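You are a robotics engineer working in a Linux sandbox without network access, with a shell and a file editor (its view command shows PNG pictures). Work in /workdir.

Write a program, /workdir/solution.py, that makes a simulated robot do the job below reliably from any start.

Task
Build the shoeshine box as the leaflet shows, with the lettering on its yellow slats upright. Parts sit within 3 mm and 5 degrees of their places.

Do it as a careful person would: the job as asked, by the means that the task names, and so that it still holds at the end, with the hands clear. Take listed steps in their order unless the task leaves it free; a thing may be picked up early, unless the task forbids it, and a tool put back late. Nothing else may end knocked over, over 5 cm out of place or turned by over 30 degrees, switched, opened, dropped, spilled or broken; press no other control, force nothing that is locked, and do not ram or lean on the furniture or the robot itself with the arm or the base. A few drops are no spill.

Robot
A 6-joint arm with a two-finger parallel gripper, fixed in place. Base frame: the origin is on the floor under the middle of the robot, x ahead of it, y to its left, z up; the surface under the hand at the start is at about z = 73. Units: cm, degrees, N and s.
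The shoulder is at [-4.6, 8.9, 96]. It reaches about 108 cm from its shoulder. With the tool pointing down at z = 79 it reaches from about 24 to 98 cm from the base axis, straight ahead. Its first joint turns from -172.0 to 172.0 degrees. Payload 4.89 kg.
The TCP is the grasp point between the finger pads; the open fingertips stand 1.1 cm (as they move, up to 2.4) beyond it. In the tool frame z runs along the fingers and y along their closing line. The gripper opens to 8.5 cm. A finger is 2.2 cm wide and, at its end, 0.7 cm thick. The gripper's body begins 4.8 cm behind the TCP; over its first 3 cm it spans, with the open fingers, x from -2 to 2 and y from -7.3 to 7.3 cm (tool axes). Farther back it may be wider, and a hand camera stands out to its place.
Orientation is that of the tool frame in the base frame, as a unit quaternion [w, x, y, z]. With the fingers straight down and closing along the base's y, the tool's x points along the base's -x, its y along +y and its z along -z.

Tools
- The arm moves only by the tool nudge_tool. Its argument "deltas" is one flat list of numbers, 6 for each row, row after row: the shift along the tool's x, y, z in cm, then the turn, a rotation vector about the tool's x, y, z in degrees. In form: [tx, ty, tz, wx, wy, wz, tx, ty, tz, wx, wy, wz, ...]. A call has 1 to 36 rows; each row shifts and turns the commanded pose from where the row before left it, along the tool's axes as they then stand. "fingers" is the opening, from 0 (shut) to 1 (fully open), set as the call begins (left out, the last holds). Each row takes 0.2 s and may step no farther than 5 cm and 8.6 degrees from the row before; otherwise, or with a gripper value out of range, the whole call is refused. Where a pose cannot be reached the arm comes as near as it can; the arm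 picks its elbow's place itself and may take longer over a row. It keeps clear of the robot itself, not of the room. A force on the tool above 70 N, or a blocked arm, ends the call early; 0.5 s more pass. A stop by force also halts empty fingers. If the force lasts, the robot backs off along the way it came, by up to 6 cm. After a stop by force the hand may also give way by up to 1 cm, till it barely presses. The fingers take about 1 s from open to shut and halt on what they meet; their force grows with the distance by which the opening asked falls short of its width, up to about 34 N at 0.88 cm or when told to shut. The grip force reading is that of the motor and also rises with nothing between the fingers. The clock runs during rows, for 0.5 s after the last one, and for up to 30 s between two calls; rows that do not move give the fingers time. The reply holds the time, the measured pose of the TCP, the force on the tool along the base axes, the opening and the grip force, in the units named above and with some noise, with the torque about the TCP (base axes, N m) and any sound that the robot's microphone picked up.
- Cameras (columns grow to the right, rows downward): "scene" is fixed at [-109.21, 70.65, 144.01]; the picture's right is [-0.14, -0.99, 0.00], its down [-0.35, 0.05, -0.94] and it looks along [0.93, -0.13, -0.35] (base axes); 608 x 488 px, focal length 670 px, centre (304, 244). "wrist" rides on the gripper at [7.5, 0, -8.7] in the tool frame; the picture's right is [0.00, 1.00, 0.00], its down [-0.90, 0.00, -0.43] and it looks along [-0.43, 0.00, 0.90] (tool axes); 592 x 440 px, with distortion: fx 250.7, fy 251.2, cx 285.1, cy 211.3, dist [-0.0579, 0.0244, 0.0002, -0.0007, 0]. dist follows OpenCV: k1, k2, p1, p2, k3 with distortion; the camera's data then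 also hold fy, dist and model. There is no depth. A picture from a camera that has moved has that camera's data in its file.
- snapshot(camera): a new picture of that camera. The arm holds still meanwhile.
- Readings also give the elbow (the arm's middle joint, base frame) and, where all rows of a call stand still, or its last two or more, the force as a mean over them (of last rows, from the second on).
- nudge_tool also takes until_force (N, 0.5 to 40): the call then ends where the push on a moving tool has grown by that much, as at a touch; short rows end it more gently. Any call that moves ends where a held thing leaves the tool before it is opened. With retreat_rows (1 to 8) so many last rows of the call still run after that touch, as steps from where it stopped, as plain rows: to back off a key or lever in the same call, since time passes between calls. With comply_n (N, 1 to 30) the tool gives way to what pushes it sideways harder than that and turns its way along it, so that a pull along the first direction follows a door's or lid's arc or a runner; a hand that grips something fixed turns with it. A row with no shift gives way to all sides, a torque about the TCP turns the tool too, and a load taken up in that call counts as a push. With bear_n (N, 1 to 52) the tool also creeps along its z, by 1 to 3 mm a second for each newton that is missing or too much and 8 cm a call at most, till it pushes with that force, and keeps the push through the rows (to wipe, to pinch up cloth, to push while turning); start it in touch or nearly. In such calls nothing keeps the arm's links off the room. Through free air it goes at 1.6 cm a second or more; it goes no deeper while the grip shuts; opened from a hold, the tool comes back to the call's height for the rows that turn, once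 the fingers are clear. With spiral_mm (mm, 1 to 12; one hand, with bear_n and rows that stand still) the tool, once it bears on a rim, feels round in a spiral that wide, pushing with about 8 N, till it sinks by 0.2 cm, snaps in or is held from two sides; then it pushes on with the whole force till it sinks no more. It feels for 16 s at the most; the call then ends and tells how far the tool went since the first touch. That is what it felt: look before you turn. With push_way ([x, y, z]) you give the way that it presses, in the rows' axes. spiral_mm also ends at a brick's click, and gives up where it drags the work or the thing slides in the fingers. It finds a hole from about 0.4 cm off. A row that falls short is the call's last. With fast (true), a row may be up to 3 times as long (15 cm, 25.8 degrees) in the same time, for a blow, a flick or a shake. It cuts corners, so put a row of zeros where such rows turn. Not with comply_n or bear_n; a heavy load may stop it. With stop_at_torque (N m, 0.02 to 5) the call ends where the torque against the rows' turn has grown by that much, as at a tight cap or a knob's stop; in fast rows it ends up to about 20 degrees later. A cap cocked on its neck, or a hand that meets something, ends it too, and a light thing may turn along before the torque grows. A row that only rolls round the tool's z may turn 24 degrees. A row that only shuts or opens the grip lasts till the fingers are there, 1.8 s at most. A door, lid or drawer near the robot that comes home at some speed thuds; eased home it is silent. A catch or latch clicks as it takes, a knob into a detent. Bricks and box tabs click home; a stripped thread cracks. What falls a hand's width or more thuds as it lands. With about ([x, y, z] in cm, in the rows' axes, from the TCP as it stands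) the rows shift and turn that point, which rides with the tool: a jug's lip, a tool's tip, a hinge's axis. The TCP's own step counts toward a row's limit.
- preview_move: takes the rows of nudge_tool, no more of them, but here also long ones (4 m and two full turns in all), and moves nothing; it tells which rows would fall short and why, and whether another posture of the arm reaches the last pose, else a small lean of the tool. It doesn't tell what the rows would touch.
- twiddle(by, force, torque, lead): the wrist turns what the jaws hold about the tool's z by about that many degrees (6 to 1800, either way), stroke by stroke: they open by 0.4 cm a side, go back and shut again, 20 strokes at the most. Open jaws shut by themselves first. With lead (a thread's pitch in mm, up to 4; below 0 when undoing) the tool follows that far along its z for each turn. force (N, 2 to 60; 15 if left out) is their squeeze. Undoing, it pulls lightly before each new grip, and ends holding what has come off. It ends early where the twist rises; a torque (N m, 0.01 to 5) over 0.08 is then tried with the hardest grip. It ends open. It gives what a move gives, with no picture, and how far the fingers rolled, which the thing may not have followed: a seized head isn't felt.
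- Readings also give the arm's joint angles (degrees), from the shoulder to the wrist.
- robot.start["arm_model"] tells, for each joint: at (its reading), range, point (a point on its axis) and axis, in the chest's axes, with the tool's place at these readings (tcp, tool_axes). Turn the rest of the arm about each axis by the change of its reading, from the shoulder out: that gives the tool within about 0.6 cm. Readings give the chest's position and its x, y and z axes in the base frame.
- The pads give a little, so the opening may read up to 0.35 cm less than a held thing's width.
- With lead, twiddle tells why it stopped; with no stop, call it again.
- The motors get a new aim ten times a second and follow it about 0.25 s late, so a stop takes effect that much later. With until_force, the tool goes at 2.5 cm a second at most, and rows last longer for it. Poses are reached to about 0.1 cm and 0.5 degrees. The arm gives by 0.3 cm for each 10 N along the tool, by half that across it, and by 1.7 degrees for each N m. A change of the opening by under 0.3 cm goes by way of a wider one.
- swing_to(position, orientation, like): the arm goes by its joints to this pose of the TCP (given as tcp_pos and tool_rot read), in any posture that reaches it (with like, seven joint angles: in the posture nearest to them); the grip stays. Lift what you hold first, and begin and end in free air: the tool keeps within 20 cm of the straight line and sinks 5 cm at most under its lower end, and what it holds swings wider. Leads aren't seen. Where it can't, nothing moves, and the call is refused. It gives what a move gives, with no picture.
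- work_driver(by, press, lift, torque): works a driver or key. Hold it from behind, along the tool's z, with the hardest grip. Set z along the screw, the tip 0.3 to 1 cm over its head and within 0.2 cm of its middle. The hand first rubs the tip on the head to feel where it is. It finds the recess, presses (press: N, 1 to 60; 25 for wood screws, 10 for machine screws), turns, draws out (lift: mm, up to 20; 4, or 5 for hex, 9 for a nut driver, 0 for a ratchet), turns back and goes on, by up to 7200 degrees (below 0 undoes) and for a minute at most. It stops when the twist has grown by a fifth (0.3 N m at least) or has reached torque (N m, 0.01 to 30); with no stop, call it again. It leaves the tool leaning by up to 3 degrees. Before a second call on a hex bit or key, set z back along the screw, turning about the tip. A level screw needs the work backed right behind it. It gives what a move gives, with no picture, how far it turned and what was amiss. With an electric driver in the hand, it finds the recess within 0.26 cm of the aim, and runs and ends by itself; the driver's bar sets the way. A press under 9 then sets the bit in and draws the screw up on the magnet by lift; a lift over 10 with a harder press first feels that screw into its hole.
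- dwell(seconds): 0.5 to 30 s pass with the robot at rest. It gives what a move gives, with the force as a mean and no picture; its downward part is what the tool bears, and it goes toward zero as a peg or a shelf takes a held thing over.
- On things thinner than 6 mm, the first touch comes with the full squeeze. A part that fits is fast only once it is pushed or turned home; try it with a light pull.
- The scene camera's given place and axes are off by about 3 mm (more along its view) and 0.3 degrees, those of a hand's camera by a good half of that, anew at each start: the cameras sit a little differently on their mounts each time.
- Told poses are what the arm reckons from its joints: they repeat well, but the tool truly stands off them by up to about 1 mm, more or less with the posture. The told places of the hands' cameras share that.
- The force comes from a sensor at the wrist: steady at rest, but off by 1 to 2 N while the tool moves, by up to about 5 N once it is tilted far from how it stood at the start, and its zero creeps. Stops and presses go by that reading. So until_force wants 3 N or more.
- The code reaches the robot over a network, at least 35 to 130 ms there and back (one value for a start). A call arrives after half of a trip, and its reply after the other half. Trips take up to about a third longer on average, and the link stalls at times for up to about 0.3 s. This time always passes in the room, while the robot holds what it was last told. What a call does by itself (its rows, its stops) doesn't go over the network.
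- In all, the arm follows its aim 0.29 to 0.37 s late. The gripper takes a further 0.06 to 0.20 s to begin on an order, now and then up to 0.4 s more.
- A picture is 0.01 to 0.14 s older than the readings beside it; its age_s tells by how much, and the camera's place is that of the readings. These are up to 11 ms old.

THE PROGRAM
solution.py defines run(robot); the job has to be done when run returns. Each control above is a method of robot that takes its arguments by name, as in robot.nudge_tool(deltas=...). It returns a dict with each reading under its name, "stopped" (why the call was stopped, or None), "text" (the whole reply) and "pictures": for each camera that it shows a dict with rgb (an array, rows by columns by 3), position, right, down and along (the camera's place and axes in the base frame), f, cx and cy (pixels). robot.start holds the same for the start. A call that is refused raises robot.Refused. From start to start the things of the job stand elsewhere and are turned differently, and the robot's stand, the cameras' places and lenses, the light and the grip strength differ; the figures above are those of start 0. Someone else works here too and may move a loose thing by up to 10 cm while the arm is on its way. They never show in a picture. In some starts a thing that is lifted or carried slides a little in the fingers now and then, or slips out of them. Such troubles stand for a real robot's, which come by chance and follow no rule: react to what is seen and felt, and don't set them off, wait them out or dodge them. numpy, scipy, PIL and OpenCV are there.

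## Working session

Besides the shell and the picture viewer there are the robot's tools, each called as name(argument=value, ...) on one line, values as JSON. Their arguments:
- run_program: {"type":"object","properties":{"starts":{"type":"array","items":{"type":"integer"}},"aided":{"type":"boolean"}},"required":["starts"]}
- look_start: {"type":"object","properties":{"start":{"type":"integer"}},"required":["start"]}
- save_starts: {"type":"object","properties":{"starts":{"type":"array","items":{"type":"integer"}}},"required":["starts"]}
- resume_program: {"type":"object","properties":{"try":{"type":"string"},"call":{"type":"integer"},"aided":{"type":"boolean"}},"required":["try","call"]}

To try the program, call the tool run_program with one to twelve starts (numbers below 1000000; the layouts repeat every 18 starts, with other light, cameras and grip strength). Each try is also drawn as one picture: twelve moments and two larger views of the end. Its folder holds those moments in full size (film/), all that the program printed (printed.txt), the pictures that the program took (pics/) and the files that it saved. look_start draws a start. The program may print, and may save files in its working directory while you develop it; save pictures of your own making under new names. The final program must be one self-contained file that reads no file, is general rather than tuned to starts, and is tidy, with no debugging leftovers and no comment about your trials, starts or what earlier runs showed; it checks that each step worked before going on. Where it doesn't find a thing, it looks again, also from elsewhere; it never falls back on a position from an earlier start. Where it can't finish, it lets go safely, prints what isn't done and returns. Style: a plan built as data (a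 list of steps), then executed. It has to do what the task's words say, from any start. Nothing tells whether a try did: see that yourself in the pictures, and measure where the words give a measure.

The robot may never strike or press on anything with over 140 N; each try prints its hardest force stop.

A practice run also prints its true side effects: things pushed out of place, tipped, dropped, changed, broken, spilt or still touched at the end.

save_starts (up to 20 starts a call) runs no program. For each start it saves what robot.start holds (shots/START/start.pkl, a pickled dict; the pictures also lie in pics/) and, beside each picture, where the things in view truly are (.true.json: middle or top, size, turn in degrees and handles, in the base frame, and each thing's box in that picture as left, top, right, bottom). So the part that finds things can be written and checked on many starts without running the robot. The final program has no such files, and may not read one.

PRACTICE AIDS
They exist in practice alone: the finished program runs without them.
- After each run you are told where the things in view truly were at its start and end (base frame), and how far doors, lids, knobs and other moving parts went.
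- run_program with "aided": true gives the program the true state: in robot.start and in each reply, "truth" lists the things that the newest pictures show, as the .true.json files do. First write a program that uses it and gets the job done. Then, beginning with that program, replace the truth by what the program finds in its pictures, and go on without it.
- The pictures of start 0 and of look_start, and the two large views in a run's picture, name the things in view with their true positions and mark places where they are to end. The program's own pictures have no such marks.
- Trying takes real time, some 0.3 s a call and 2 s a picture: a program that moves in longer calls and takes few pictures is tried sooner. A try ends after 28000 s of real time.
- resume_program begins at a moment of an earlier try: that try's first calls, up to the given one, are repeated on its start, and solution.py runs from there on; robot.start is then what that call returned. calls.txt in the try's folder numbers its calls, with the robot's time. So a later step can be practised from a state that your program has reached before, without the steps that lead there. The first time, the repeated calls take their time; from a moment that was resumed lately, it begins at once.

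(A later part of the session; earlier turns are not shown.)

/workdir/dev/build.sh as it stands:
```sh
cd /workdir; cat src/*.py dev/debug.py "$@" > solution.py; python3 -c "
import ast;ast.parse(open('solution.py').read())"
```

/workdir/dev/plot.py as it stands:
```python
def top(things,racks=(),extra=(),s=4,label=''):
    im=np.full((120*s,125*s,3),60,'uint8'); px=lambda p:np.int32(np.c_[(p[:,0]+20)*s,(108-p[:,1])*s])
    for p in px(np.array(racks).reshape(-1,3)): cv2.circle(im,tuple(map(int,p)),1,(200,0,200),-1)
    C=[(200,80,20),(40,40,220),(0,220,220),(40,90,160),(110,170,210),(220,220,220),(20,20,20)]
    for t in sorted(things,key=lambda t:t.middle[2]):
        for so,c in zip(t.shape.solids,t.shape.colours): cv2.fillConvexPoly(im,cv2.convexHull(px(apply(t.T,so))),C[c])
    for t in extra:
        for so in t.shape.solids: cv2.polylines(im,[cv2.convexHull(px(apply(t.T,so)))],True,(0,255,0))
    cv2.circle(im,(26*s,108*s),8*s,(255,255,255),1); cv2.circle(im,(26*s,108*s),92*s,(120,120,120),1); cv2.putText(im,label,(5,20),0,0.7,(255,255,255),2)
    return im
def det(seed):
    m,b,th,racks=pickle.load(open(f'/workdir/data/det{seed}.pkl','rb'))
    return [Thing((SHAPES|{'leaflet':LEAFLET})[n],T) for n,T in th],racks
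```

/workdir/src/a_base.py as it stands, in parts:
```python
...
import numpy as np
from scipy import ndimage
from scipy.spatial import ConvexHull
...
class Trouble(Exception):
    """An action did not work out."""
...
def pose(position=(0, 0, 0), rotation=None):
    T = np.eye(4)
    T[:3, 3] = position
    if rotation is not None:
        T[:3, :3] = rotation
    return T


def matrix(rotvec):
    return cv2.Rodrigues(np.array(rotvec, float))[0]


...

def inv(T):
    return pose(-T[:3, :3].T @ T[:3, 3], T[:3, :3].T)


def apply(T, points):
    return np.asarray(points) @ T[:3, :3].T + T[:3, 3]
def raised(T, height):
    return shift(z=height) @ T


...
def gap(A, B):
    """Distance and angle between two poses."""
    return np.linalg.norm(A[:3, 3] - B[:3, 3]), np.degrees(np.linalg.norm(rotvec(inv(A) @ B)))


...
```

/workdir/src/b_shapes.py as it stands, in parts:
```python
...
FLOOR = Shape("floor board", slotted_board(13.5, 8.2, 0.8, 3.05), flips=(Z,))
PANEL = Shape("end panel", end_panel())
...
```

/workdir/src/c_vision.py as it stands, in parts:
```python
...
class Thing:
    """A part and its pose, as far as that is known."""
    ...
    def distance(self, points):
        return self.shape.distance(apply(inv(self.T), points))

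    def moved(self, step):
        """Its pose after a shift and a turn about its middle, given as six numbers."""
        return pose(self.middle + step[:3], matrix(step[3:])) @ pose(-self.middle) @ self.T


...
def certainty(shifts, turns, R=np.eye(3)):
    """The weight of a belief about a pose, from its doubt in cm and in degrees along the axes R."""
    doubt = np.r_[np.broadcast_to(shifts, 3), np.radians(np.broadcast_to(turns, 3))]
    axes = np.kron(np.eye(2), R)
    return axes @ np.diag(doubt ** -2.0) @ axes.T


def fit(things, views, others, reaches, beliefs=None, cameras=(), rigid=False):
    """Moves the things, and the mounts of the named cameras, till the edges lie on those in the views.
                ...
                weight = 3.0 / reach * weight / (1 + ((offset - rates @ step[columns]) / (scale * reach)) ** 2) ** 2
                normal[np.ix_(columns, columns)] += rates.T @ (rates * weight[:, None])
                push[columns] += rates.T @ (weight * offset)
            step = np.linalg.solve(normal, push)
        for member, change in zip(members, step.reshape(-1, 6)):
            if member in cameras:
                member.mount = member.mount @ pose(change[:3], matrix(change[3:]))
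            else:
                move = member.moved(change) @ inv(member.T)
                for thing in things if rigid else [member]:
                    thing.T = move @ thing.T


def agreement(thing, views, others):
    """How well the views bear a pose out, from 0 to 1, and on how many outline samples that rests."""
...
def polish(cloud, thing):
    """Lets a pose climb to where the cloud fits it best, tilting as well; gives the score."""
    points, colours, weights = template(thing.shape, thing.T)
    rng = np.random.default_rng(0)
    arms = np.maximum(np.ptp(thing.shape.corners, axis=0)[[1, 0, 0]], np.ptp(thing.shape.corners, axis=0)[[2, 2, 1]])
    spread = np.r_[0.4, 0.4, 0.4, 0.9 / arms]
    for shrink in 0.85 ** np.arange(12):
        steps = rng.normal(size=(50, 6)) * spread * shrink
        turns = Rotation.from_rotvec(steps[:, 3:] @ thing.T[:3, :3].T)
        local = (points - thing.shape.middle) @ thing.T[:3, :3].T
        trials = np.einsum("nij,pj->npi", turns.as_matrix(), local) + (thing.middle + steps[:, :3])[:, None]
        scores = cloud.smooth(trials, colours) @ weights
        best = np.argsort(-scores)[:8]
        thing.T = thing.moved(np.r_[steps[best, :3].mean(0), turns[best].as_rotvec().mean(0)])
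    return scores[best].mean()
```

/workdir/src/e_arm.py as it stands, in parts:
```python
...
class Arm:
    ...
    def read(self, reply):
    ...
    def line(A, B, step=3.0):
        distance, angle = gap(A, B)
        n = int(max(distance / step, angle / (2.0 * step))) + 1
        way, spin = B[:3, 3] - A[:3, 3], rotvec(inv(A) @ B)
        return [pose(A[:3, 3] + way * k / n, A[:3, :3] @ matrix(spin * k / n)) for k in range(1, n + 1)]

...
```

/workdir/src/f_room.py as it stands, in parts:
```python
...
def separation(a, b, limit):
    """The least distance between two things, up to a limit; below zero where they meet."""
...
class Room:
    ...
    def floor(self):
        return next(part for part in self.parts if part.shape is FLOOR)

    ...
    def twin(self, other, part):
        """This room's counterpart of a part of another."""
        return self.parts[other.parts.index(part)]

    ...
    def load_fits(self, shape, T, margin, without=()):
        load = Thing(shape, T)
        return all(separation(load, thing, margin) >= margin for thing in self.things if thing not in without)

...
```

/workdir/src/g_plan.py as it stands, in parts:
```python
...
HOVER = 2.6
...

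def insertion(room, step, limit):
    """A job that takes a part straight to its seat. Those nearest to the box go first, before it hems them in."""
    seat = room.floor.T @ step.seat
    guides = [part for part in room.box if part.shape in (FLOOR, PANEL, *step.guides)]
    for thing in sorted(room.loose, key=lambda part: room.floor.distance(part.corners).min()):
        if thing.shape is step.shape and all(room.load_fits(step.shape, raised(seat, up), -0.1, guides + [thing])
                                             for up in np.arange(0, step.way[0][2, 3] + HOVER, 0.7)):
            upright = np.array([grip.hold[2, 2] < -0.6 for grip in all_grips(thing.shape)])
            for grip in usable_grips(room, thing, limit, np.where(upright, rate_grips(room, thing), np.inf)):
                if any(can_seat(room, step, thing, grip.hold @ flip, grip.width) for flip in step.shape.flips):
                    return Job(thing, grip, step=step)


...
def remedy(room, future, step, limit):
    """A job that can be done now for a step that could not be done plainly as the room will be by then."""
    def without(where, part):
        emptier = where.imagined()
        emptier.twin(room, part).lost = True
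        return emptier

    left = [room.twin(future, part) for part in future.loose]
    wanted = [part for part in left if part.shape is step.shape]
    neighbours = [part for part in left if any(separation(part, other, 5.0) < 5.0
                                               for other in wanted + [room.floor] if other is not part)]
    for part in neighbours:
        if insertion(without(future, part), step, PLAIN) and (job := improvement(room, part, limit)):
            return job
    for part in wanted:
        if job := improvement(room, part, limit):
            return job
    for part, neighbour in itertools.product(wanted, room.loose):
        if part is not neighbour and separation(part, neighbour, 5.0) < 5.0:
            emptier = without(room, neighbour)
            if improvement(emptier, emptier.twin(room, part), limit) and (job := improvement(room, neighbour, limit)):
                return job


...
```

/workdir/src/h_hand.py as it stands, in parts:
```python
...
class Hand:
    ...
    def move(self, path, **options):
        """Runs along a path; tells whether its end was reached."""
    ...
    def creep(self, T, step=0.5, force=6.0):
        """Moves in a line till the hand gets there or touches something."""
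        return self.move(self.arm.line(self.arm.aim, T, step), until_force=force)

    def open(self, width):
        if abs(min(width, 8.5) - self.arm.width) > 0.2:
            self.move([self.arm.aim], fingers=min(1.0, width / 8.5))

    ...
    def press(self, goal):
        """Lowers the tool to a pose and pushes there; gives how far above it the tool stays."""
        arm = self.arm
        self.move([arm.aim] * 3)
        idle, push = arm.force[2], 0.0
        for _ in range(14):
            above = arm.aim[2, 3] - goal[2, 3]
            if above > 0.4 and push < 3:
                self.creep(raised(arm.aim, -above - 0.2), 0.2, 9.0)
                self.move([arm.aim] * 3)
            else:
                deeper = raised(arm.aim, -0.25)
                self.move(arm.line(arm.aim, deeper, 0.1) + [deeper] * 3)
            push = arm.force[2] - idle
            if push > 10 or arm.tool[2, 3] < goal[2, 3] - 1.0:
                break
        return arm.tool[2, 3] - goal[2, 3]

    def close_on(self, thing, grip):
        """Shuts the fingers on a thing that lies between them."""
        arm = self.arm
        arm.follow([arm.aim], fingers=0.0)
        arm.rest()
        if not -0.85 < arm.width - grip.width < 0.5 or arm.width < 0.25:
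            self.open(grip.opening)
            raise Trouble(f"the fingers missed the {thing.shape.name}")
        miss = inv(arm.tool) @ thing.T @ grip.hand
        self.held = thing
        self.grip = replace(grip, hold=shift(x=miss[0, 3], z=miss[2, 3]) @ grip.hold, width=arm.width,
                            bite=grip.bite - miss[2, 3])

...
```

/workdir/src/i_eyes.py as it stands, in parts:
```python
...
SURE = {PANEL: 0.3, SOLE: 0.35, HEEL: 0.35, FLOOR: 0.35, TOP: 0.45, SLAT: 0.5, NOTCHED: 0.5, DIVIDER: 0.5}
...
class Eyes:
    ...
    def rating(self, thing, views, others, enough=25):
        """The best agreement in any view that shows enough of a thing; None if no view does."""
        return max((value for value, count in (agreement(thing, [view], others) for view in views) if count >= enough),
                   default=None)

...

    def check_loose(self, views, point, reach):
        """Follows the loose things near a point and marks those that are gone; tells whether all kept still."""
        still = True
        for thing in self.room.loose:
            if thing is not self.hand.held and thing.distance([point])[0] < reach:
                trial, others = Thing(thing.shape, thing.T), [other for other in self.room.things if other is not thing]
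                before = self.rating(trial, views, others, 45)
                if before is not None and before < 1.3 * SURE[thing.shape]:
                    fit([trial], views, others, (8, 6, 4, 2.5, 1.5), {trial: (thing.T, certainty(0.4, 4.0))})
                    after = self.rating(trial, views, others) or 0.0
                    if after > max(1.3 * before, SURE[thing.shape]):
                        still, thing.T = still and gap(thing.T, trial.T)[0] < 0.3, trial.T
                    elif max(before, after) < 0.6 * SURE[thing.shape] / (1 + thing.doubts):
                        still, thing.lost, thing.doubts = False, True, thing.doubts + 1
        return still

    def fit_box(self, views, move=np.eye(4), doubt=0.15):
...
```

View /workdir/v/show.png

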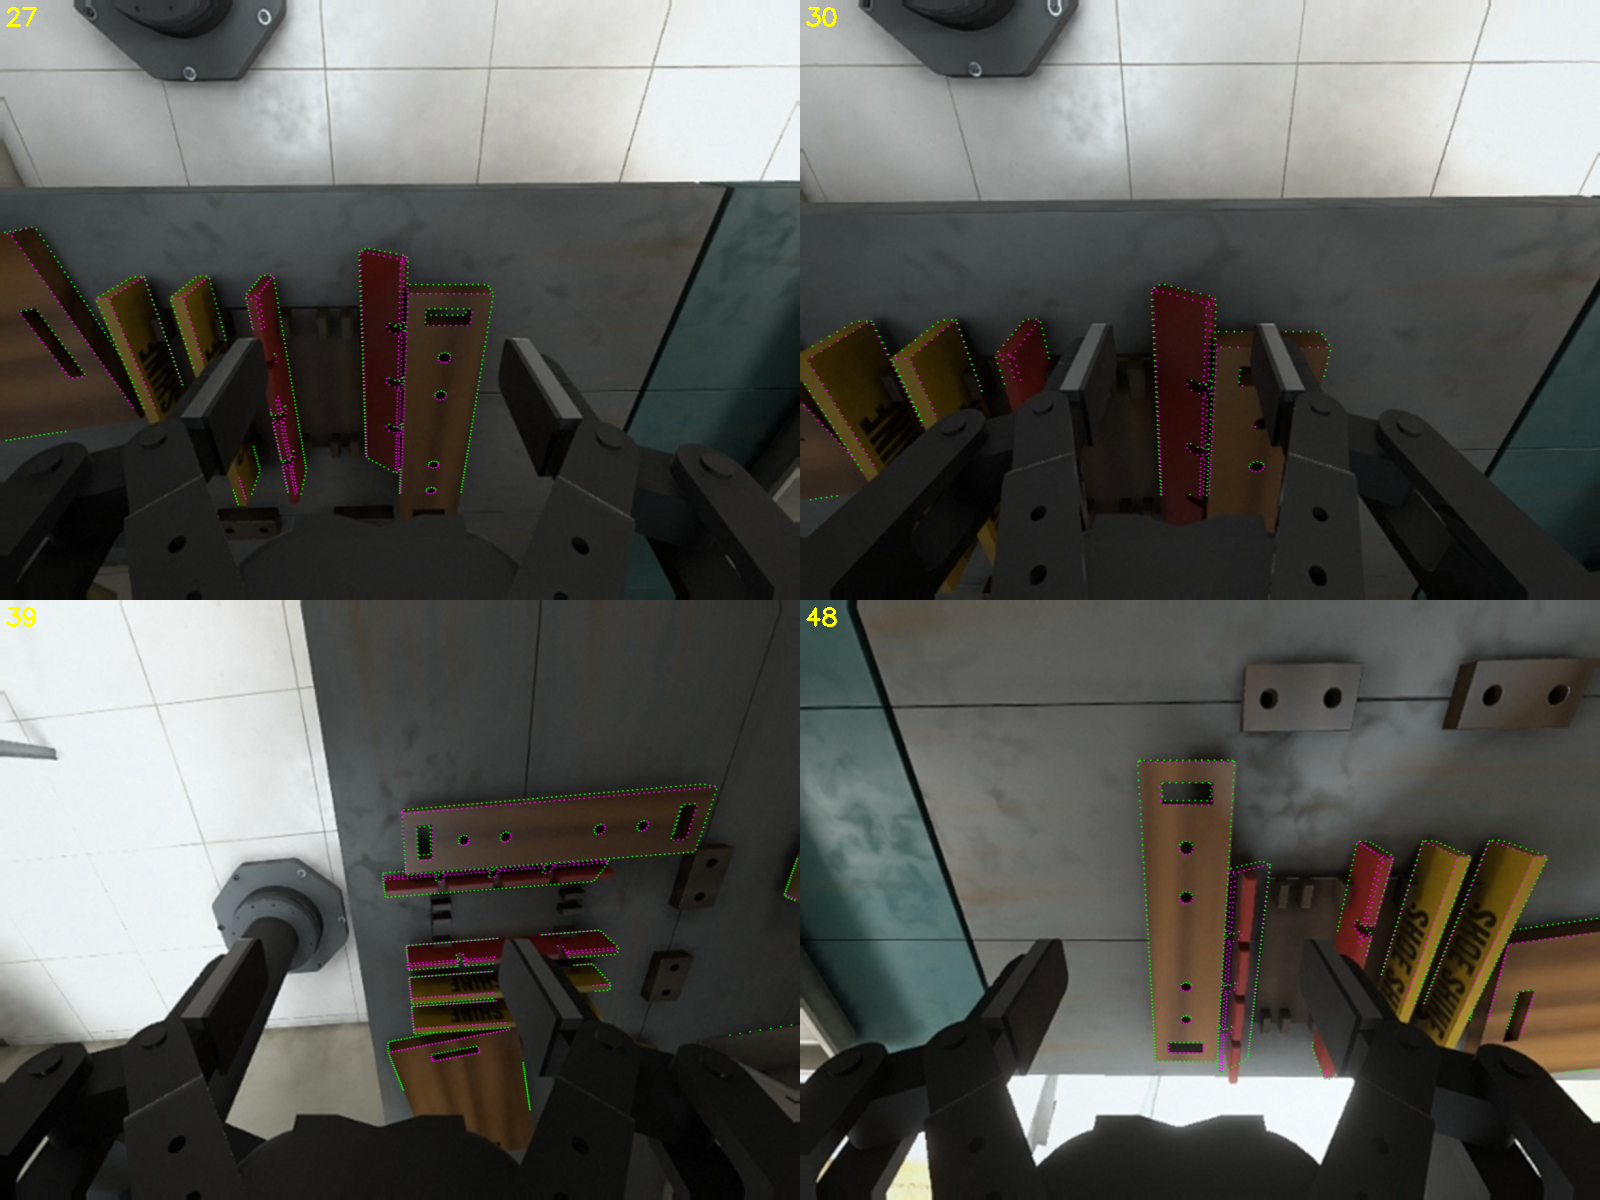

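```bash
cd /workdir && cp -r src old/src_014 && python3 - <<'EOF'
import re
def sub(f,a,b,n=1):
    s=open(f).read(); assert s.count(a)>=1,(f,a); open(f,'w').write(s.replace(a,b) if n==0 else s.replace(a,b,n))
sub('src/a_base.py','''def inv(T):
    return pose(-T[:3, :3].T @ T[:3, 3], T[:3, :3].T)


''','')
sub('src/a_base.py','from scipy import ndimage','from numpy.linalg import inv\nfrom scipy import ndimage')
sub('src/c_vision.py','''    def moved(self, step):
        """Its pose after a shift and a turn about its middle, given as six numbers."""
        return pose(self.middle + step[:3], matrix(step[3:])) @ pose(-self.middle) @ self.T''','''    def motion(self, step):
        """The move that shifts it and turns it about its middle, from six numbers."""
        return pose(self.middle + step[:3], matrix(step[3:])) @ pose(-self.middle)''')
sub('src/c_vision.py','move = member.moved(change) @ inv(member.T)','move = member.motion(change)')
sub('src/c_vision.py','thing.T = thing.moved(np.r_[steps[best, :3].mean(0), turns[best].as_rotvec().mean(0)])','thing.T = thing.motion(np.r_[steps[best, :3].mean(0), turns[best].as_rotvec().mean(0)]) @ thing.T')
sub('src/h_hand.py','''        idle, push = arm.force[2], 0.0
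        for _ in range(14):
            above = arm.aim[2, 3] - goal[2, 3]
            if above > 0.4 and push < 3:
                self.creep(raised(arm.aim, -above - 0.2), 0.2, 9.0)
                self.move([arm.aim] * 3)
            else:
                deeper = raised(arm.aim, -0.25)
                self.move(arm.line(arm.aim, deeper, 0.1) + [deeper] * 3)
            push = arm.force[2] - idle
''','''        idle, push, free_below = arm.force[2], 0.0, np.inf
        for _ in range(14):
            above = arm.aim[2, 3] - goal[2, 3]
            if 0.4 < above < free_below and push < 3:
                self.creep(raised(arm.aim, -above - 0.2), 0.2, 9.0)
                self.move([arm.aim] * 3)
                free_below = arm.aim[2, 3] - goal[2, 3] - 0.7
            else:
                deeper = raised(arm.aim, -0.25)
                self.move(arm.line(arm.aim, deeper, 0.1) + [deeper] * 3)
            push = arm.force[2] - idle
''')
sub('src/h_hand.py','''            self.open(grip.opening)
            raise Trouble(f"the fingers missed''','''            self.open(grip.opening)
            thing.lost = True
            raise Trouble(f"the fingers missed''')
sub('src/g_plan.py','''def insertion(room, step, limit):
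    """A job that takes a part straight to its seat. Those nearest to the box go first, before it hems them in."""
    seat = room.floor.T @ step.seat
    guides = [part for part in room.box if part.shape in (FLOOR, PANEL, *step.guides)]
    for thing in sorted(room.loose, key=lambda part: room.floor.distance(part.corners).min()):
        if thing.shape is step.shape and all(room.load_fits(step.shape, raised(seat, up), -0.1, guides + [thing])
                                             for up in np.arange(0, step.way[0][2, 3] + HOVER, 0.7)):
''','''def in_the_way(room, step):
    """The loose things that lie in a step's seat or over it."""
    passage = [Thing(step.shape, raised(room.floor.T @ step.seat, up))
               for up in np.arange(0, step.way[0][2, 3] + HOVER, 0.7)]
    return [thing for thing in room.loose if any(separation(place, thing, -0.1) < -0.1 for place in passage)]


def insertion(room, step, limit):
    """A job that takes a part straight to its seat. Those nearest to the box go first, before it hems them in."""
    blocking = in_the_way(room, step)
    for thing in sorted(room.loose, key=lambda part: room.floor.distance(part.corners).min()):
        if thing.shape is step.shape and all(other is thing for other in blocking):
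''')
sub('src/g_plan.py','''    left = [room.twin(future, part) for part in future.loose]
    wanted = [part for part in left if part.shape is step.shape]
''','''    left = [room.twin(future, part) for part in future.loose]
    wanted = [room.twin(future, part) for part in in_the_way(future, step)] or [
        part for part in left if part.shape is step.shape]
''')
sub('src/i_eyes.py','''    def check_loose(self, views, point, reach):
        """Follows the loose things near a point and marks those that are gone; tells whether all kept still."""
        still = True
        for thing in self.room.loose:
            if thing is not self.hand.held and thing.distance([point])[0] < reach:
                trial, others = Thing(thing.shape, thing.T), [other for other in self.room.things if other is not thing]
                before = self.rating(trial, views, others, 45)
                if before is not None and before < 1.3 * SURE[thing.shape]:
                    fit([trial], views, others, (8, 6, 4, 2.5, 1.5), {trial: (thing.T, certainty(0.4, 4.0))})
                    after = self.rating(trial, views, others) or 0.0
                    if after > max(1.3 * before, SURE[thing.shape]):
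                        still, thing.T = still and gap(thing.T, trial.T)[0] < 0.3, trial.T
                    elif max(before, after) < 0.6 * SURE[thing.shape] / (1 + thing.doubts):
                        still, thing.lost, thing.doubts = False, True, thing.doubts + 1
        return still
''','''    def check_loose(self, views, point, reach):
        """Follows the loose things near a point and marks those that are gone; tells whether all kept still."""
        still = True
        for thing in self.room.loose:
            if thing is not self.hand.held and thing.distance([point])[0] < reach:
                trial, others = Thing(thing.shape, thing.T), [other for other in self.room.things if other is not thing]
                before, count = agreement(trial, views, others)
                if count >= 45 and before < 1.3 * SURE[thing.shape]:
                    fit([trial], views, others, (8, 6, 4, 2.5, 1.5), {trial: (thing.T, certainty(0.4, 4.0))})
                    after = agreement(trial, views, others)[0]
                    if after > max(1.3 * before, 1.3 * SURE[thing.shape]):
                        still, thing.T = still and gap(thing.T, trial.T)[0] < 0.3, trial.T
                    elif before < (0.6 if len(views) == 1 else 1.0) * SURE[thing.shape] / (1 + thing.doubts):
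                        still, thing.lost, thing.doubts = False, True, thing.doubts + 1
        return still
''')
EOF
grep -n "moved(" src/*.py dev/*.py; sed -n '/^def separation/,/^def cells/p' src/f_room.py
```

```text
def separation(a, b, limit):
    """The least distance between two things, up to a limit; below zero where they meet."""
    if np.linalg.norm(a.middle - b.middle) > a.shape.radius + b.shape.radius + limit:
        return limit
    between = inv(b.T) @ a.T
    least = b.shape.nearest(apply(between, a.shape.probes), limit)
    if least < limit:
        least = min(least, a.shape.nearest(apply(inv(between), b.shape.probes), limit))
    return least


def cells(points):
```

```bash
cd /workdir && sh dev/build.sh && (python3 dev/t5.py 25 30 20 & python3 dev/t5.py 18 21; wait)
```

```text
25 12s [lean notched slat 9.6 at [-6. -8.]] 0.0 0.0 1.4 0.0 2.8 0.0 2.3 2.3 0.0 0.0 0.4 0.1
18 13s [lean yellow slat 1.8 at [14.  0.]] [park yellow slat 0.8 tilt 0] 0.0 0.0 0.0 0.0 0.0 0.0 2.3 2.3 0.0 0.0 0.1 0.2
30 10s [lean notched slat 2.1 at [0. 8.]] 0.0 0.0 0.0 0.8 2.8 0.0 2.3 2.3 0.0 0.0 1.7 0.2
21 16s [park sole tread 7.0 tilt 10] 0.0 0.0 0.0 0.0 0.0 0.0 2.3 2.3 0.1 2.5 3.5 0.5
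20 8s 0.0 0.0 0.6 0.0 0.0 0.0 2.3 2.3 0.0 1.7 0.1 0.1
```

run_program(starts=[36,37,38,39,40,41,42,43], aided=true)

```text
start 36: the program ran to its end; ended at 1121 s after 579 calls; force stops 0; side effects: none; picture: runs/015_start36/film.png
truly, at the start (base frame, cm): floor board middle [48.4, 39.8, 73.8], turned 125.0 degrees; end panel middle [60.5, 23.9, 81.4], turned -45.0 degrees; end panel middle [65.8, 18.6, 81.4], turned -45.0 degrees; yellow slat middle [35.7, 51.2, 73.4], turned 34.0 degrees; notched slat middle [30.1, 62.9, 75.2], turned 46.0 degrees; yellow slat middle [30.3, 57.0, 75.2], turned 45.0 degrees; notched slat middle [23.7, 65.7, 75.2], turned 45.0 degrees; divider middle [72.4, 37.5, 77.6], turned -45.0 degrees; divider middle [75.8, 34.1, 77.6], turned -45.0 degrees; divider middle [79.2, 30.7, 77.6], turned -45.0 degrees; top board middle [20.3, 73.3, 75.1], turned 45.0 degrees; sole tread middle [49.0, 64.7, 74.3], turned -74.0 degrees; heel tread middle [59.9, 55.9, 74.5], turned -124.0 degrees
truly, at the end (base frame, cm): floor board middle [48.5, 39.8, 73.8], turned 125.0 degrees; end panel middle [54.6, 31.1, 81.4], turned 125.0 degrees; end panel middle [42.4, 48.5, 81.4], turned -55.0 degrees; notched slat middle [53.5, 43.3, 79.8], turned 125.0 degrees; yellow slat middle [43.6, 36.4, 76.3], turned 125.0 degrees; notched slat middle [43.6, 36.4, 79.8], turned 125.0 degrees; divider middle [51.3, 35.7, 78.7], turned -55.0 degrees; divider middle [45.7, 44.0, 78.7], turned 125.0 degrees; divider middle [48.5, 39.8, 78.7], turned 125.0 degrees; top board middle [48.5, 39.8, 88.8], turned 125.0 degrees; sole tread middle [44.8, 45.2, 89.6], turned 124.0 degrees; heel tread middle [52.4, 34.3, 89.9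], turned 125.0 degrees
The shoeshine box is built.

start 37: the program ran to its end; ended at 880 s after 457 calls; force stops 0; side effects: none; picture: runs/015_start37/film.png
truly, at the start (base frame, cm): floor board middle [35.4, 47.4, 73.8], turned 166.0 degrees; end panel middle [46.4, 23.9, 81.4], turned -45.0 degrees; end panel middle [51.7, 18.6, 81.4], turned -45.0 degrees; yellow slat middle [19.1, 56.2, 75.2], turned 45.0 degrees; notched slat middle [12.7, 62.5, 75.2], turned 45.0 degrees; yellow slat middle [15.9, 59.4, 75.2], turned 45.0 degrees; notched slat middle [9.5, 65.7, 75.2], turned 45.0 degrees; divider middle [58.3, 37.5, 77.6], turned -45.0 degrees; divider middle [61.7, 34.1, 77.6], turned -45.0 degrees; divider middle [65.1, 30.7, 77.6], turned -45.0 degrees; top board middle [0.5, 76.5, 74.6], turned 9.0 degrees; sole tread middle [31.4, 78.4, 74.3], turned 70.0 degrees; heel tread middle [21.7, 85.7, 74.5], turned 168.0 degrees
truly, at the end (base frame, cm): floor board middle [35.4, 47.4, 73.8], turned 166.0 degrees; end panel middle [45.7, 44.9, 81.3], turned 166.0 degrees; end panel middle [25.1, 49.9, 81.3], turned -14.0 degrees; yellow slat middle [34.0, 41.6, 76.3], turned 166.0 degrees; notched slat middle [33.9, 41.6, 79.8], turned 166.0 degrees; divider middle [40.1, 46.2, 78.7], turned 166.0 degrees; divider middle [30.4, 48.6, 78.7], turned -14.0 degrees; divider middle [35.3, 47.3, 78.7], turned -14.0 degrees; top board middle [35.4, 47.5, 88.8], turned 166.0 degrees; sole tread middle [29.0, 49.0, 89.6], turned 166.0 degrees; heel tread middle [41.9, 45.8, 89.9], turned 165.0 degrees
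top board: the top board slipped out of the fingers
The shoeshine box is built.

start 38: the program ran to its end; ended at 1461 s after 831 calls; force stops 0; side effects: none; picture: runs/015_start38/film.png
truly, at the start (base frame, cm): floor board middle [42.3, 45.9, 73.8], turned 162.0 degrees; end panel middle [57.0, 27.4, 81.4], turned -45.0 degrees; end panel middle [62.3, 22.1, 81.4], turned -45.0 degrees; yellow slat middle [29.7, 59.7, 75.2], turned 45.0 degrees; notched slat middle [23.3, 66.1, 75.2], turned 45.0 degrees; yellow slat middle [26.5, 62.9, 75.2], turned 45.0 degrees; notched slat middle [20.1, 69.3, 75.2], turned 45.0 degrees; divider middle [68.9, 41.0, 77.6], turned -45.0 degrees; divider middle [72.3, 37.6, 77.6], turned -45.0 degrees; divider middle [75.7, 34.2, 77.6], turned -45.0 degrees; top board middle [8.4, 75.9, 74.7], turned 4.0 degrees; sole tread middle [42.1, 74.1, 74.5], turned -45.0 degrees; heel tread middle [50.0, 66.6, 74.5], turned -119.0 degrees
truly, at the end (base frame, cm): floor board middle [42.3, 45.9, 73.8], turned 162.0 degrees; end panel middle [52.5, 42.7, 81.3], turned 163.0 degrees; end panel middle [32.3, 49.1, 81.3], turned -18.0 degrees; yellow slat middle [40.6, 40.2, 76.3], turned 162.0 degrees; notched slat middle [40.6, 40.2, 79.8], turned 163.0 degrees; divider middle [47.1, 44.3, 78.7], turned -18.0 degrees; divider middle [37.7, 47.4, 78.7], turned -18.0 degrees; divider middle [42.5, 45.9, 78.7], turned -18.0 degrees; top board middle [42.4, 45.9, 88.8], turned 162.0 degrees; sole tread middle [36.2, 47.9, 89.6], turned 162.0 degrees; heel tread middle [48.8, 43.9, 89.9], turned 162.0 degrees
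sole tread: the sole tread does not go into its seat
sole tread: the sole tread does not go into its seat
The shoeshine box is built.

start 39: the program ran to its end; ended at 1137 s after 672 calls; force stops 0; side effects: none; picture: runs/015_start39/film.png
truly, at the start (base frame, cm): floor board middle [45.5, 50.9, 73.8], turned 176.0 degrees; end panel middle [60.5, 31.0, 81.4], turned -45.0 degrees; end panel middle [65.8, 25.7, 81.4], turned -45.0 degrees; yellow slat middle [33.2, 63.3, 75.2], turned 45.0 degrees; notched slat middle [26.8, 69.6, 75.2], turned 45.0 degrees; yellow slat middle [29.0, 65.5, 75.2], turned 45.0 degrees; notched slat middle [23.7, 72.8, 75.2], turned 45.0 degrees; divider middle [72.4, 44.5, 77.6], turned -45.0 degrees; divider middle [75.8, 41.2, 77.6], turned -45.0 degrees; divider middle [79.2, 37.8, 77.6], turned -45.0 degrees; top board middle [13.2, 82.5, 74.4], turned 36.0 degrees; sole tread middle [48.7, 78.4, 74.2], turned 136.0 degrees; heel tread middle [39.1, 93.6, 74.5], turned -91.0 degrees
truly, at the end (base frame, cm): floor board middle [45.5, 50.9, 73.8], turned 176.0 degrees; end panel middle [56.2, 50.3, 81.4], turned 176.0 degrees; end panel middle [34.9, 51.6, 81.4], turned -4.0 degrees; yellow slat middle [45.9, 57.0, 76.3], turned 176.0 degrees; notched slat middle [45.9, 57.0, 79.8], turned 176.0 degrees; yellow slat middle [45.1, 45.0, 76.3], turned 176.0 degrees; notched slat middle [45.2, 45.0, 79.8], turned 177.0 degrees; divider middle [50.5, 50.7, 78.7], turned -3.0 degrees; divider middle [40.5, 51.2, 78.7], turned -3.0 degrees; divider middle [45.5, 51.0, 78.7], turned -3.0 degrees; top board middle [45.6, 51.0, 88.8], turned 177.0 degrees; sole tread middle [39.0, 51.4,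 89.6], turned 177.0 degrees; heel tread middle [52.3, 50.6, 89.9], turned 177.0 degrees
sole tread: the sole tread does not go into its seat
The shoeshine box is built.

start 40: the program ran to its end; ended at 780 s after 424 calls; force stops 0; side effects: none; picture: runs/015_start40/film.png
truly, at the start (base frame, cm): floor board middle [33.1, 36.0, 73.8], turned 39.0 degrees; end panel middle [42.9, 20.4, 81.4], turned -45.0 degrees; end panel middle [48.2, 15.1, 81.4], turned -45.0 degrees; yellow slat middle [20.4, 46.7, 74.7], turned 49.0 degrees; notched slat middle [8.9, 58.7, 75.2], turned 45.0 degrees; yellow slat middle [12.4, 52.5, 75.2], turned 49.0 degrees; notched slat middle [5.9, 65.8, 74.7], turned 43.0 degrees; divider middle [54.7, 33.9, 77.6], turned -45.0 degrees; divider middle [58.1, 30.5, 77.6], turned -45.0 degrees; divider middle [61.5, 27.2, 77.6], turned -45.0 degrees; top board middle [2.6, 69.8, 75.1], turned 45.0 degrees; sole tread middle [43.3, 52.7, 74.2], turned -46.0 degrees; heel tread middle [16.1, 82.9, 74.6], turned 111.0 degrees
truly, at the end (base frame, cm): floor board middle [33.1, 36.0, 73.8], turned 39.0 degrees; end panel middle [24.9, 29.3, 81.4], turned 39.0 degrees; end panel middle [41.3, 42.7, 81.4], turned -141.0 degrees; yellow slat middle [37.0, 31.3, 76.3], turned 39.0 degrees; notched slat middle [36.9, 31.3, 79.8], turned -141.0 degrees; yellow slat middle [29.3, 40.7, 76.3], turned -141.0 degrees; notched slat middle [29.3, 40.7, 79.8], turned -141.0 degrees; divider middle [29.1, 32.9, 78.7], turned -141.0 degrees; divider middle [37.0, 39.1, 78.7], turned -141.0 degrees; divider middle [33.1, 36.0, 78.7], turned -141.0 degrees; top board middle [33.1, 36.0, 88.8], turned -141.0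 degrees; sole tread middle [38.2, 40.1, 89.6], turned 39.0 degrees; heel tread middle [27.9, 31.7, 89.9], turned 40.0 degrees
The shoeshine box is built.

start 41: the program ran to its end; ended at 836 s after 434 calls; force stops 0; side effects: none; picture: runs/015_start41/film.png
truly, at the start (base frame, cm): floor board middle [55.8, 45.3, 73.8], turned 54.0 degrees; end panel middle [60.5, 23.9, 81.4], turned -45.0 degrees; end panel middle [65.8, 18.6, 81.4], turned -45.0 degrees; yellow slat middle [34.2, 49.8, 74.7], turned 31.0 degrees; notched slat middle [26.8, 62.5, 75.2], turned 45.0 degrees; yellow slat middle [30.0, 62.4, 75.2], turned 45.0 degrees; notched slat middle [20.5, 67.2, 74.7], turned 45.0 degrees; divider middle [72.4, 37.5, 77.6], turned -45.0 degrees; divider middle [75.8, 34.1, 77.6], turned -45.0 degrees; divider middle [79.2, 30.7, 77.6], turned -45.0 degrees; top board middle [13.4, 75.2, 73.7], turned -135.0 degrees; sole tread middle [49.7, 70.6, 74.2], turned 142.0 degrees; heel tread middle [33.3, 85.4, 74.5], turned 20.0 degrees
truly, at the end (base frame, cm): floor board middle [55.8, 45.4, 73.8], turned 55.0 degrees; end panel middle [49.6, 36.7, 81.3], turned 55.0 degrees; end panel middle [61.9, 54.1, 81.3], turned -125.0 degrees; notched slat middle [60.6, 41.9, 79.8], turned 54.0 degrees; yellow slat middle [50.9, 49.0, 76.3], turned 55.0 degrees; notched slat middle [50.8, 48.8, 79.8], turned 54.0 degrees; divider middle [52.8, 41.3, 78.7], turned -126.0 degrees; divider middle [58.7, 49.4, 78.7], turned -126.0 degrees; divider middle [55.6, 45.4, 78.7], turned -125.0 degrees; top board middle [55.7, 45.4, 88.8], turned -125.0 degrees; sole tread middle [53.9, 64.4, 74.2], turned -166.0 degrees; heel tread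 middle [51.9, 39.9, 89.9], turned 54.0 degrees; leaflet middle [70.6, 71.4, 86.3], turned -46.0 degrees
sole tread: the sole tread is not where it was
iews, room.things, least) if lost else []):
                                 ~~~~^^^^^^^^^^^^^^^^^^^^^^^^^^^^^^^^^^^^^^^^^^^^^^^^^^^^^^^^^^^^^^^
  File "solution.py", line 794, in find
    rough = sorted((entry for attitude in attitudes for entry in search(cloud, shape, attitude, count + 3)),
                   key=lambda entry: -entry[0])
  File "solution.py", line 794, in <genexpr>
    rough = sorted((entry for attitude in attitudes for entry in search(cloud, shape, attitude, count + 3)),
                                                                 ~~~~~~^^^^^^^^^^^^^^^^^^^^^^^^^^^^^^^^^^^
  File "solution.py", line 657, in search
    spots = cloud.spots(colours[0], anchor[2], 0.25)
  File "solution.py", line 609, in spots
    j, i = np.nonzero(self.values[colour, k] > least)
                      ~~~~~~~~~~~^^^^^^^^^^^
IndexError: index 43 is out of bounds for axis 1 with size 41

start 42: the program ran to its end; ended at 1330 s after 718 calls; force stops 0; side effects: none; picture: runs/015_start42/film.png
truly, at the start (base frame, cm): floor board middle [46.4, 33.0, 73.8], turned -33.0 degrees; end panel middle [60.5, 16.8, 81.4], turned -45.0 degrees; end panel middle [65.8, 11.5, 81.4], turned -45.0 degrees; yellow slat middle [34.5, 45.0, 73.4], turned 47.0 degrees; notched slat middle [25.5, 56.6, 75.2], turned 46.0 degrees; yellow slat middle [31.6, 51.3, 75.2], turned 44.0 degrees; notched slat middle [23.7, 58.7, 75.2], turned 45.0 degrees; divider middle [72.4, 30.4, 77.6], turned -45.0 degrees; divider middle [75.8, 27.0, 77.6], turned -45.0 degrees; divider middle [79.2, 23.6, 77.6],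 turned -45.0 degrees; top board middle [13.5, 70.7, 74.5], turned 161.0 degrees; sole tread middle [40.8, 82.2, 74.2], turned -50.0 degrees; heel tread middle [55.7, 71.6, 74.5], turned -164.0 degrees; leaflet middle [78.3, 54.7, 86.3], turned -39.0 degrees
truly, at the end (base frame, cm): floor board middle [46.4, 33.1, 73.8], turned -32.0 degrees; end panel middle [55.4, 27.4, 81.4], turned 148.0 degrees; end panel middle [37.5, 38.8, 81.4], turned -33.0 degrees; notched slat middle [49.7, 38.2, 79.8], turned 147.0 degrees; yellow slat middle [43.3, 28.0, 76.3], turned 148.0 degrees; notched slat middle [43.3, 28.0, 79.8], turned 147.0 degrees; divider middle [50.8, 30.5, 78.7], turned -33.0 degrees; divider middle [42.4, 35.9, 78.7], turned -33.0 degrees; divider middle [46.6, 33.2, 78.7], turned -33.0 degrees; top board middle [46.5, 33.1, 88.8], turned 147.0 degrees; sole tread middle [41.0, 36.6, 89.6], turned 147.0 degrees; heel tread middle [52.2, 29.4, 89.9], turned 148.0 degrees
first divider: the divider slipped out of the fingers
heel tread: the heel tread is not where it was
heel tread: the heel tread cannot reach its seat as it is held
heel tread: the heel tread cannot reach its seat as it is held
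heel tread: the heel tread cannot reach its seat as it is held
heel tread: the heel tread cannot reach its seat as it is held
sole tread: the sole tread slipped out of the fingers
sole tread: the sole tread slipped out of the fingers
The shoeshine box is built.

start 43: the program ran to its end; ended at 1379 s after 737 calls; force stops 0; side effects: none; picture: runs/015_start43/film.png
truly, at the start (base frame, cm): floor board middle [29.4, 41.0, 73.8], turned 145.0 degrees; end panel middle [46.4, 23.9, 81.4], turned -45.0 degrees; end panel middle [51.7, 18.6, 81.4], turned -45.0 degrees; yellow slat middle [19.1, 56.2, 75.2], turned 45.0 degrees; notched slat middle [12.7, 62.5, 75.2], turned 45.0 degrees; yellow slat middle [15.9, 59.4, 75.2], turned 45.0 degrees; notched slat middle [5.9, 67.0, 74.2], turned 44.0 degrees; divider middle [58.3, 37.5, 77.6], turned -45.0 degrees; divider middle [61.7, 34.1, 77.6], turned -45.0 degrees; divider middle [65.1, 30.7, 77.6], turned -45.0 degrees; top board middle [6.1, 73.4, 75.1], turned 44.0 degrees; sole tread middle [40.0, 58.6, 74.2], turned -67.0 degrees; heel tread middle [28.8, 88.3, 74.5], turned -42.0 degrees
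truly, at the end (base frame, cm): floor board middle [29.4, 41.0, 73.8], turned 145.0 degrees; end panel middle [38.2, 35.0, 81.4], turned 145.0 degrees; end panel middle [20.7, 47.1, 81.4], turned -35.0 degrees; yellow slat middle [26.1, 36.1, 76.3], turned 145.0 degrees; notched slat middle [26.0, 36.2, 79.8], turned 145.0 degrees; divider middle [33.7, 38.4, 78.7], turned -35.0 degrees; divider middle [25.4, 44.1, 78.7], turned 145.0 degrees; divider middle [29.5, 41.2, 78.7], turned -35.0 degrees; top board middle [29.4, 41.1, 88.8], turned 145.0 degrees; sole tread middle [40.0, 58.6, 74.2], turned -67.0 degrees; heel tread middle [27.7, 88.9, 74.5], turned -40.0 degrees
first end panel: the fingers missed the notched slat
heel tread: the heel tread cannot reach its seat as it is held
heel tread: the heel tread cannot reach its seat as it is held
heel tread: the heel tread cannot reach its seat as it is held
heel tread: the heel tread cannot reach its seat as it is held
heel tread: the heel tread cannot reach its seat as it is held
heel tread: the heel tread cannot reach its seat as it is held
heel tread: the heel tread cannot reach its seat as it is held
heel tread: the heel tread cannot reach its seat as it is held
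heel tread: the heel tread cannot reach its seat as it is held
heel tread: the heel tread cannot reach its seat as it is held
Not done: heel tread, sole tread
```

```bash
cd /workdir; for s in 43 42; do echo "====== $s"; awk '/heel tread JOB|heel tread:/{f=1} f' runs/015_start$s/log.txt | cut -c1-170 | head -52; done
```

```text
====== 43
[434] heel tread JOB insert heel tread [28.8 88.3 74.5] tilt 4 cost 1.0 w 5.0 7.4 slant 4 0s
[437]   confirm heel tread [(0.59, 159)] [-0.05 -0.06 -0.07] [ 0.8 -0.6  0.4]
[440]   confirm heel tread [(0.63, 159)] [ 0.   -0.01  0.02] [ 0.1 -0.   0.3]
[444]   closed 5.16 [-1.16  0.4   0.87] [ 0.02 -0.07  0.03]
[447]   load [(0.46, 89), (0.56, 56)] [ 0.05  0.03 -0.21] [-1.1  1.5  0.5] bite 1.64
[447] NOTE heel tread: the heel tread cannot reach its seat as it is held
[447]   let_go
[447]   set_down
[451] STOP  stopped in row 8: the force on the tool changed by [28.87, 88.41, 76.26] [-1.3, 0.6, 1.2]
[454]   confirm heel tread [(0.5, 150)] [-0.09  0.05 -0.02] [1.8 0.  0.5]
[463] heel tread JOB insert heel tread [28.7 88.3 74.4] tilt 2 cost 0.3 w 5.0 7.0 slant 2 0s
[466]   confirm heel tread [(0.55, 178)] [-0.07 -0.08 -0.07] [ 0.1 -0.2 -0.8]
[469]   confirm heel tread [(0.54, 168)] [ 0.02  0.04 -0.03] [-0.1 -0.1 -0.3]
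[473]   closed 5.05 [-0.99  0.58  0.75] [-0.09  0.04 -0.01]
[476]   load [(0.46, 85), (0.68, 68)] [ 0.13 -0.05 -0.21] [ 0.1 -0.1 -0.6] bite 1.59
[476] NOTE heel tread: the heel tread cannot reach its seat as it is held
[476]   let_go
[476]   set_down
[480] STOP  stopped in row 9: the force on the tool changed by [29.15, 87.73, 76.2] [-1.0, 0.9, 1.2]
[484]   confirm heel tread [(0.53, 168)] [-0.16  0.02  0.03] [ 1.4 -0.2 -1. ]
[493] heel tread JOB insert heel tread [28.5 88.3 74.4] tilt 0 cost 0.0 w 5.0 7.0 slant 0 0s
[497]   confirm heel tread [(0.56, 178)] [-0.01 -0.03 -0.1 ] [-0.3 -0.4  0.1]
[500]   confirm heel tread [(0.56, 178)] [-0.02  0.02  0.1 ] [0.2 0.2 0.1]
[504]   closed 5.05 [-1.07  0.38  0.57] [ 0.04 -0.02 -0.05]
[507]   load [(0.48, 91), (0.68, 67)] [ 0.11 -0.01 -0.18] [-0.3  0.1  1. ] bite 1.53
[507] NOTE heel tread: the heel tread cannot reach its seat as it is held
[507]   let_go
[507]   set_down
[513] STOP  stopped in row 10: the force on the tool changed b [28.46, 88.25, 76.23] [-1.1, 0.3, 1.2]
[517]   confirm heel tread [(0.56, 178)] [ 0.   -0.04 -0.04] [ 0.7 -0.2  0.7]
[526] heel tread JOB insert heel tread [28.4 88.2 74.3] tilt 1 cost 0.0 w 5.0 7.0 slant 1 0s
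[529]   confirm heel tread [(0.49, 178)] [-0.02 -0.04 -0.08] [ 0.5  0.5 -0. ]
[532]   confirm heel tread [(0.57, 178)] [-0.01  0.08  0.07] [0.1 0.1 0.1]
[536]   closed 5.05 [-1.23  0.25  3.13] [ 0.05 -0.06  0.01]
[539]   load [(0.5, 87), (0.67, 64)] [ 0.14 -0.07 -0.2 ] [ 0.1  1.9 -0.1] bite 1.61
[539] NOTE heel tread: the heel tread cannot reach its seat as it is held
[539]   let_go
[539]   set_down
[545] STOP  stopped in row 7: the force on the tool changed by [28.35, 88.26, 76.22] [-1.0, 0.3, 0.9]
[549]   confirm heel tread [(0.57, 178)] [-0.17  0.05 -0.  ] [ 0.  -0.4 -0.5]
[558] heel tread JOB insert heel tread [28.2 88.3 74.3] tilt 1 cost 0.0 w 5.0 7.0 slant 1 0s
[561]   confirm heel tread [(0.5, 178)] [ 0.04 -0.02 -0.09] [0.6 0.6 0.1]
[564]   confirm heel tread [(0.57, 178)] [-0.02  0.06  0.07] [ 0.1  0.1 -0.1]
[568]   closed 5.08 [-1.63  0.07  0.44] [-0.03 -0.03  0.03]
[571]   load [(0.5, 86), (0.61, 63)] [ 0.08 -0.06 -0.27] [-0.4  2.8 -0.5] bite 1.71
[571] NOTE heel tread: the heel tread cannot reach its seat as it is held
[571]   let_go
[571]   set_down
[574] STOP  stopped in row 6: the force on the tool changed by [28.16, 88.38, 76.21] [-0.9, 0.2, 0.6]
[578]   confirm heel tread [(0.57, 168)] [-0.2   0.13  0.04] [-0.5 -1.  -0.6]
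[587] heel tread JOB insert heel tread [28.1 88.5 74.3] tilt 1 cost 0.0 w 5.0 7.0 slant 1 0s
[590]   confirm heel tread [(0.52, 178)] [ 0.03 -0.06 -0.08] [-0.1 -0.2  0.1]
====== 42
[406] heel tread JOB insert heel tread [55.6 71.6 74.5] tilt 1 cost 0.0 w 5.0 7.0 slant 1 0s
[411]   confirm heel tread [(0.72, 178)] [ 0.01 -0.01  0.1 ] [ 0.1  0.2 -0.5]
[413] TRUTH heel tread [58.2, 78.3, 74.5] -174.0 25 off [ 2.58  6.75 -0.13]
[414] TRUTH heel tread [58.4, 78.7, 74.5] -172.0 25 off [ 2.78  7.15 -0.13]
[414]   confirm heel tread [(0.01, 168)] [-0. -0. -0.] [ 0.  0. -0.]
[414] NOTE heel tread: the heel tread is not where it was
[414]   let_go
[415] TRUTH heel tread [58.5, 79.1, 74.5] -171.0 25 off [99. 99. 99.]
[424]   found heel tread [58.5 79.  74.5] -170 up [0.01 0.45 0.9 ] 0.81
[424] heel tread JOB insert heel tread [58.5 79.  74.5] tilt 26 cost 4.6 w 5.0 7.4 slant 39 2s
[427]   confirm heel tread [(0.85, 163)] [-0.18  0.03 -0.  ] [ 0.8  1.  -0.6]
[430]   confirm heel tread [(0.85, 161)] [-0.02 -0.02  0.01] [-0.   0.   0.1]
[434]   closed 5.07 [-0.79  1.88  0.1 ] [-0.05 -0.   -0.05]
[435] TRUTH heel tread [58.6, 79.0, 80.4] -171.0 25 off [ 0.33 -0.1  -0.06]
[437]   load [(0.56, 73), (0.43, 4)] [ 0.13  0.01 -0.15] [ 3.   0.8 -4.8] bite 1.5
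[437] NOTE heel tread: the heel tread cannot reach its seat as it is held
[437]   let_go
[437]   set_down
[440] STOP  stopped in row 11: the force on the tool changed b [57.18, 79.63, 76.54] [-1.0, 2.7, 0.1]
[444]   confirm heel tread [(0.86, 161)] [ 0.22 -0.15  0.02] [-0.1  0.1 -2.3]
[453] heel tread JOB insert heel tread [58.5 78.9 74.5] tilt 26 cost 4.6 w 5.0 7.4 slant 38 3s
[456]   confirm heel tread [(0.88, 163)] [-0.07 -0.    0.05] [ 0.2  0.4 -0.3]
[459]   confirm heel tread [(0.84, 161)] [ 0.03  0.   -0.02] [-0.1 -0.2  0.1]
[463]   closed 5.11 [-0.69  2.18 -0.05] [ 0.04  0.04 -0.04]
[466]   load [(0.69, 81), (0.56, 8)] [-0.11 -0.08  0.21] [ 7.7 -0.9 -4.1] bite 1.15
[466] NOTE heel tread: the heel tread cannot reach its seat as it is held
[466]   let_go
[466]   set_down
[469] STOP  stopped in row 11: the force on the tool changed b [57.02, 79.43, 76.62] [-1.1, 2.0, 1.1]
[473]   confirm heel tread [(0.87, 162)] [-0.18 -0.01 -0.03] [ 0.  -0.   0.6]
[482] heel tread JOB insert heel tread [58.3 78.9 74.5] tilt 26 cost 4.6 w 5.0 7.4 slant 38 3s
[485]   confirm heel tread [(0.88, 163)] [-0.04  0.    0.09] [ 0.2  0.4 -0.1]
[488]   confirm heel tread [(0.84, 161)] [ 0.01 -0.02 -0.07] [-0.2 -0.3  0.1]
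[492]   closed 5.07 [-1.02  1.88  0.04] [-0.01  0.05 -0.07]
[495]   load [(0.71, 80), (0.57, 9)] [-0.1  -0.08  0.18] [ 7.8 -0.7 -4.3] bite 1.15
[495] NOTE heel tread: the heel tread cannot reach its seat as it is held
[495]   let_go
[495]   set_down
[501] STOP  stopped in row 11: the force on the tool changed b [56.75, 79.41, 76.67] [-0.8, 1.9, 0.6]
[505]   confirm heel tread [(0.86, 162)] [-0.12  0.02 -0.01] [-0.1 -0.1  0.3]
[514] heel tread JOB insert heel tread [58.1 78.9 74.6] tilt 26 cost 4.6 w 5.0 7.4 slant 38 3s
[517]   confirm heel tread [(0.89, 163)] [-0.06 -0.01  0.06] [ 0.   0.2 -0.1]
[520]   confirm heel tread [(0.84, 161)] [ 0.02  0.   -0.05] [-0.1 -0.2  0.1]
[524]   closed 5.11 [-0.84  2.59 -0.33] [-0.02  0.04 -0.02]
[527]   load [(0.69, 81), (0.53, 9)] [-0.17 -0.08  0.24] [ 7.7 -0.9 -4.4] bite 1.14
[527] NOTE heel tread: the heel tread cannot reach its seat as it is held
[527]   let_go
[527]   set_down
[533] STOP  stopped in row 11: the force on the tool changed b [56.43, 79.5, 76.59] [-0.9, 1.8, 0.7]
[537]   confirm heel tread [(0.87, 162)] [-0.26  0.09 -0.01] [ 0.1 -0.   0.5]
[546] heel tread JOB insert heel tread [57.8 79.  74.6] tilt 26 cost 3.6 w 7.4 8.5 slant 11 1s
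[551]   confirm heel tread [(0.85, 171)] [ 0.27 -0.01  0.06] [0.1 0.1 0.1]
```

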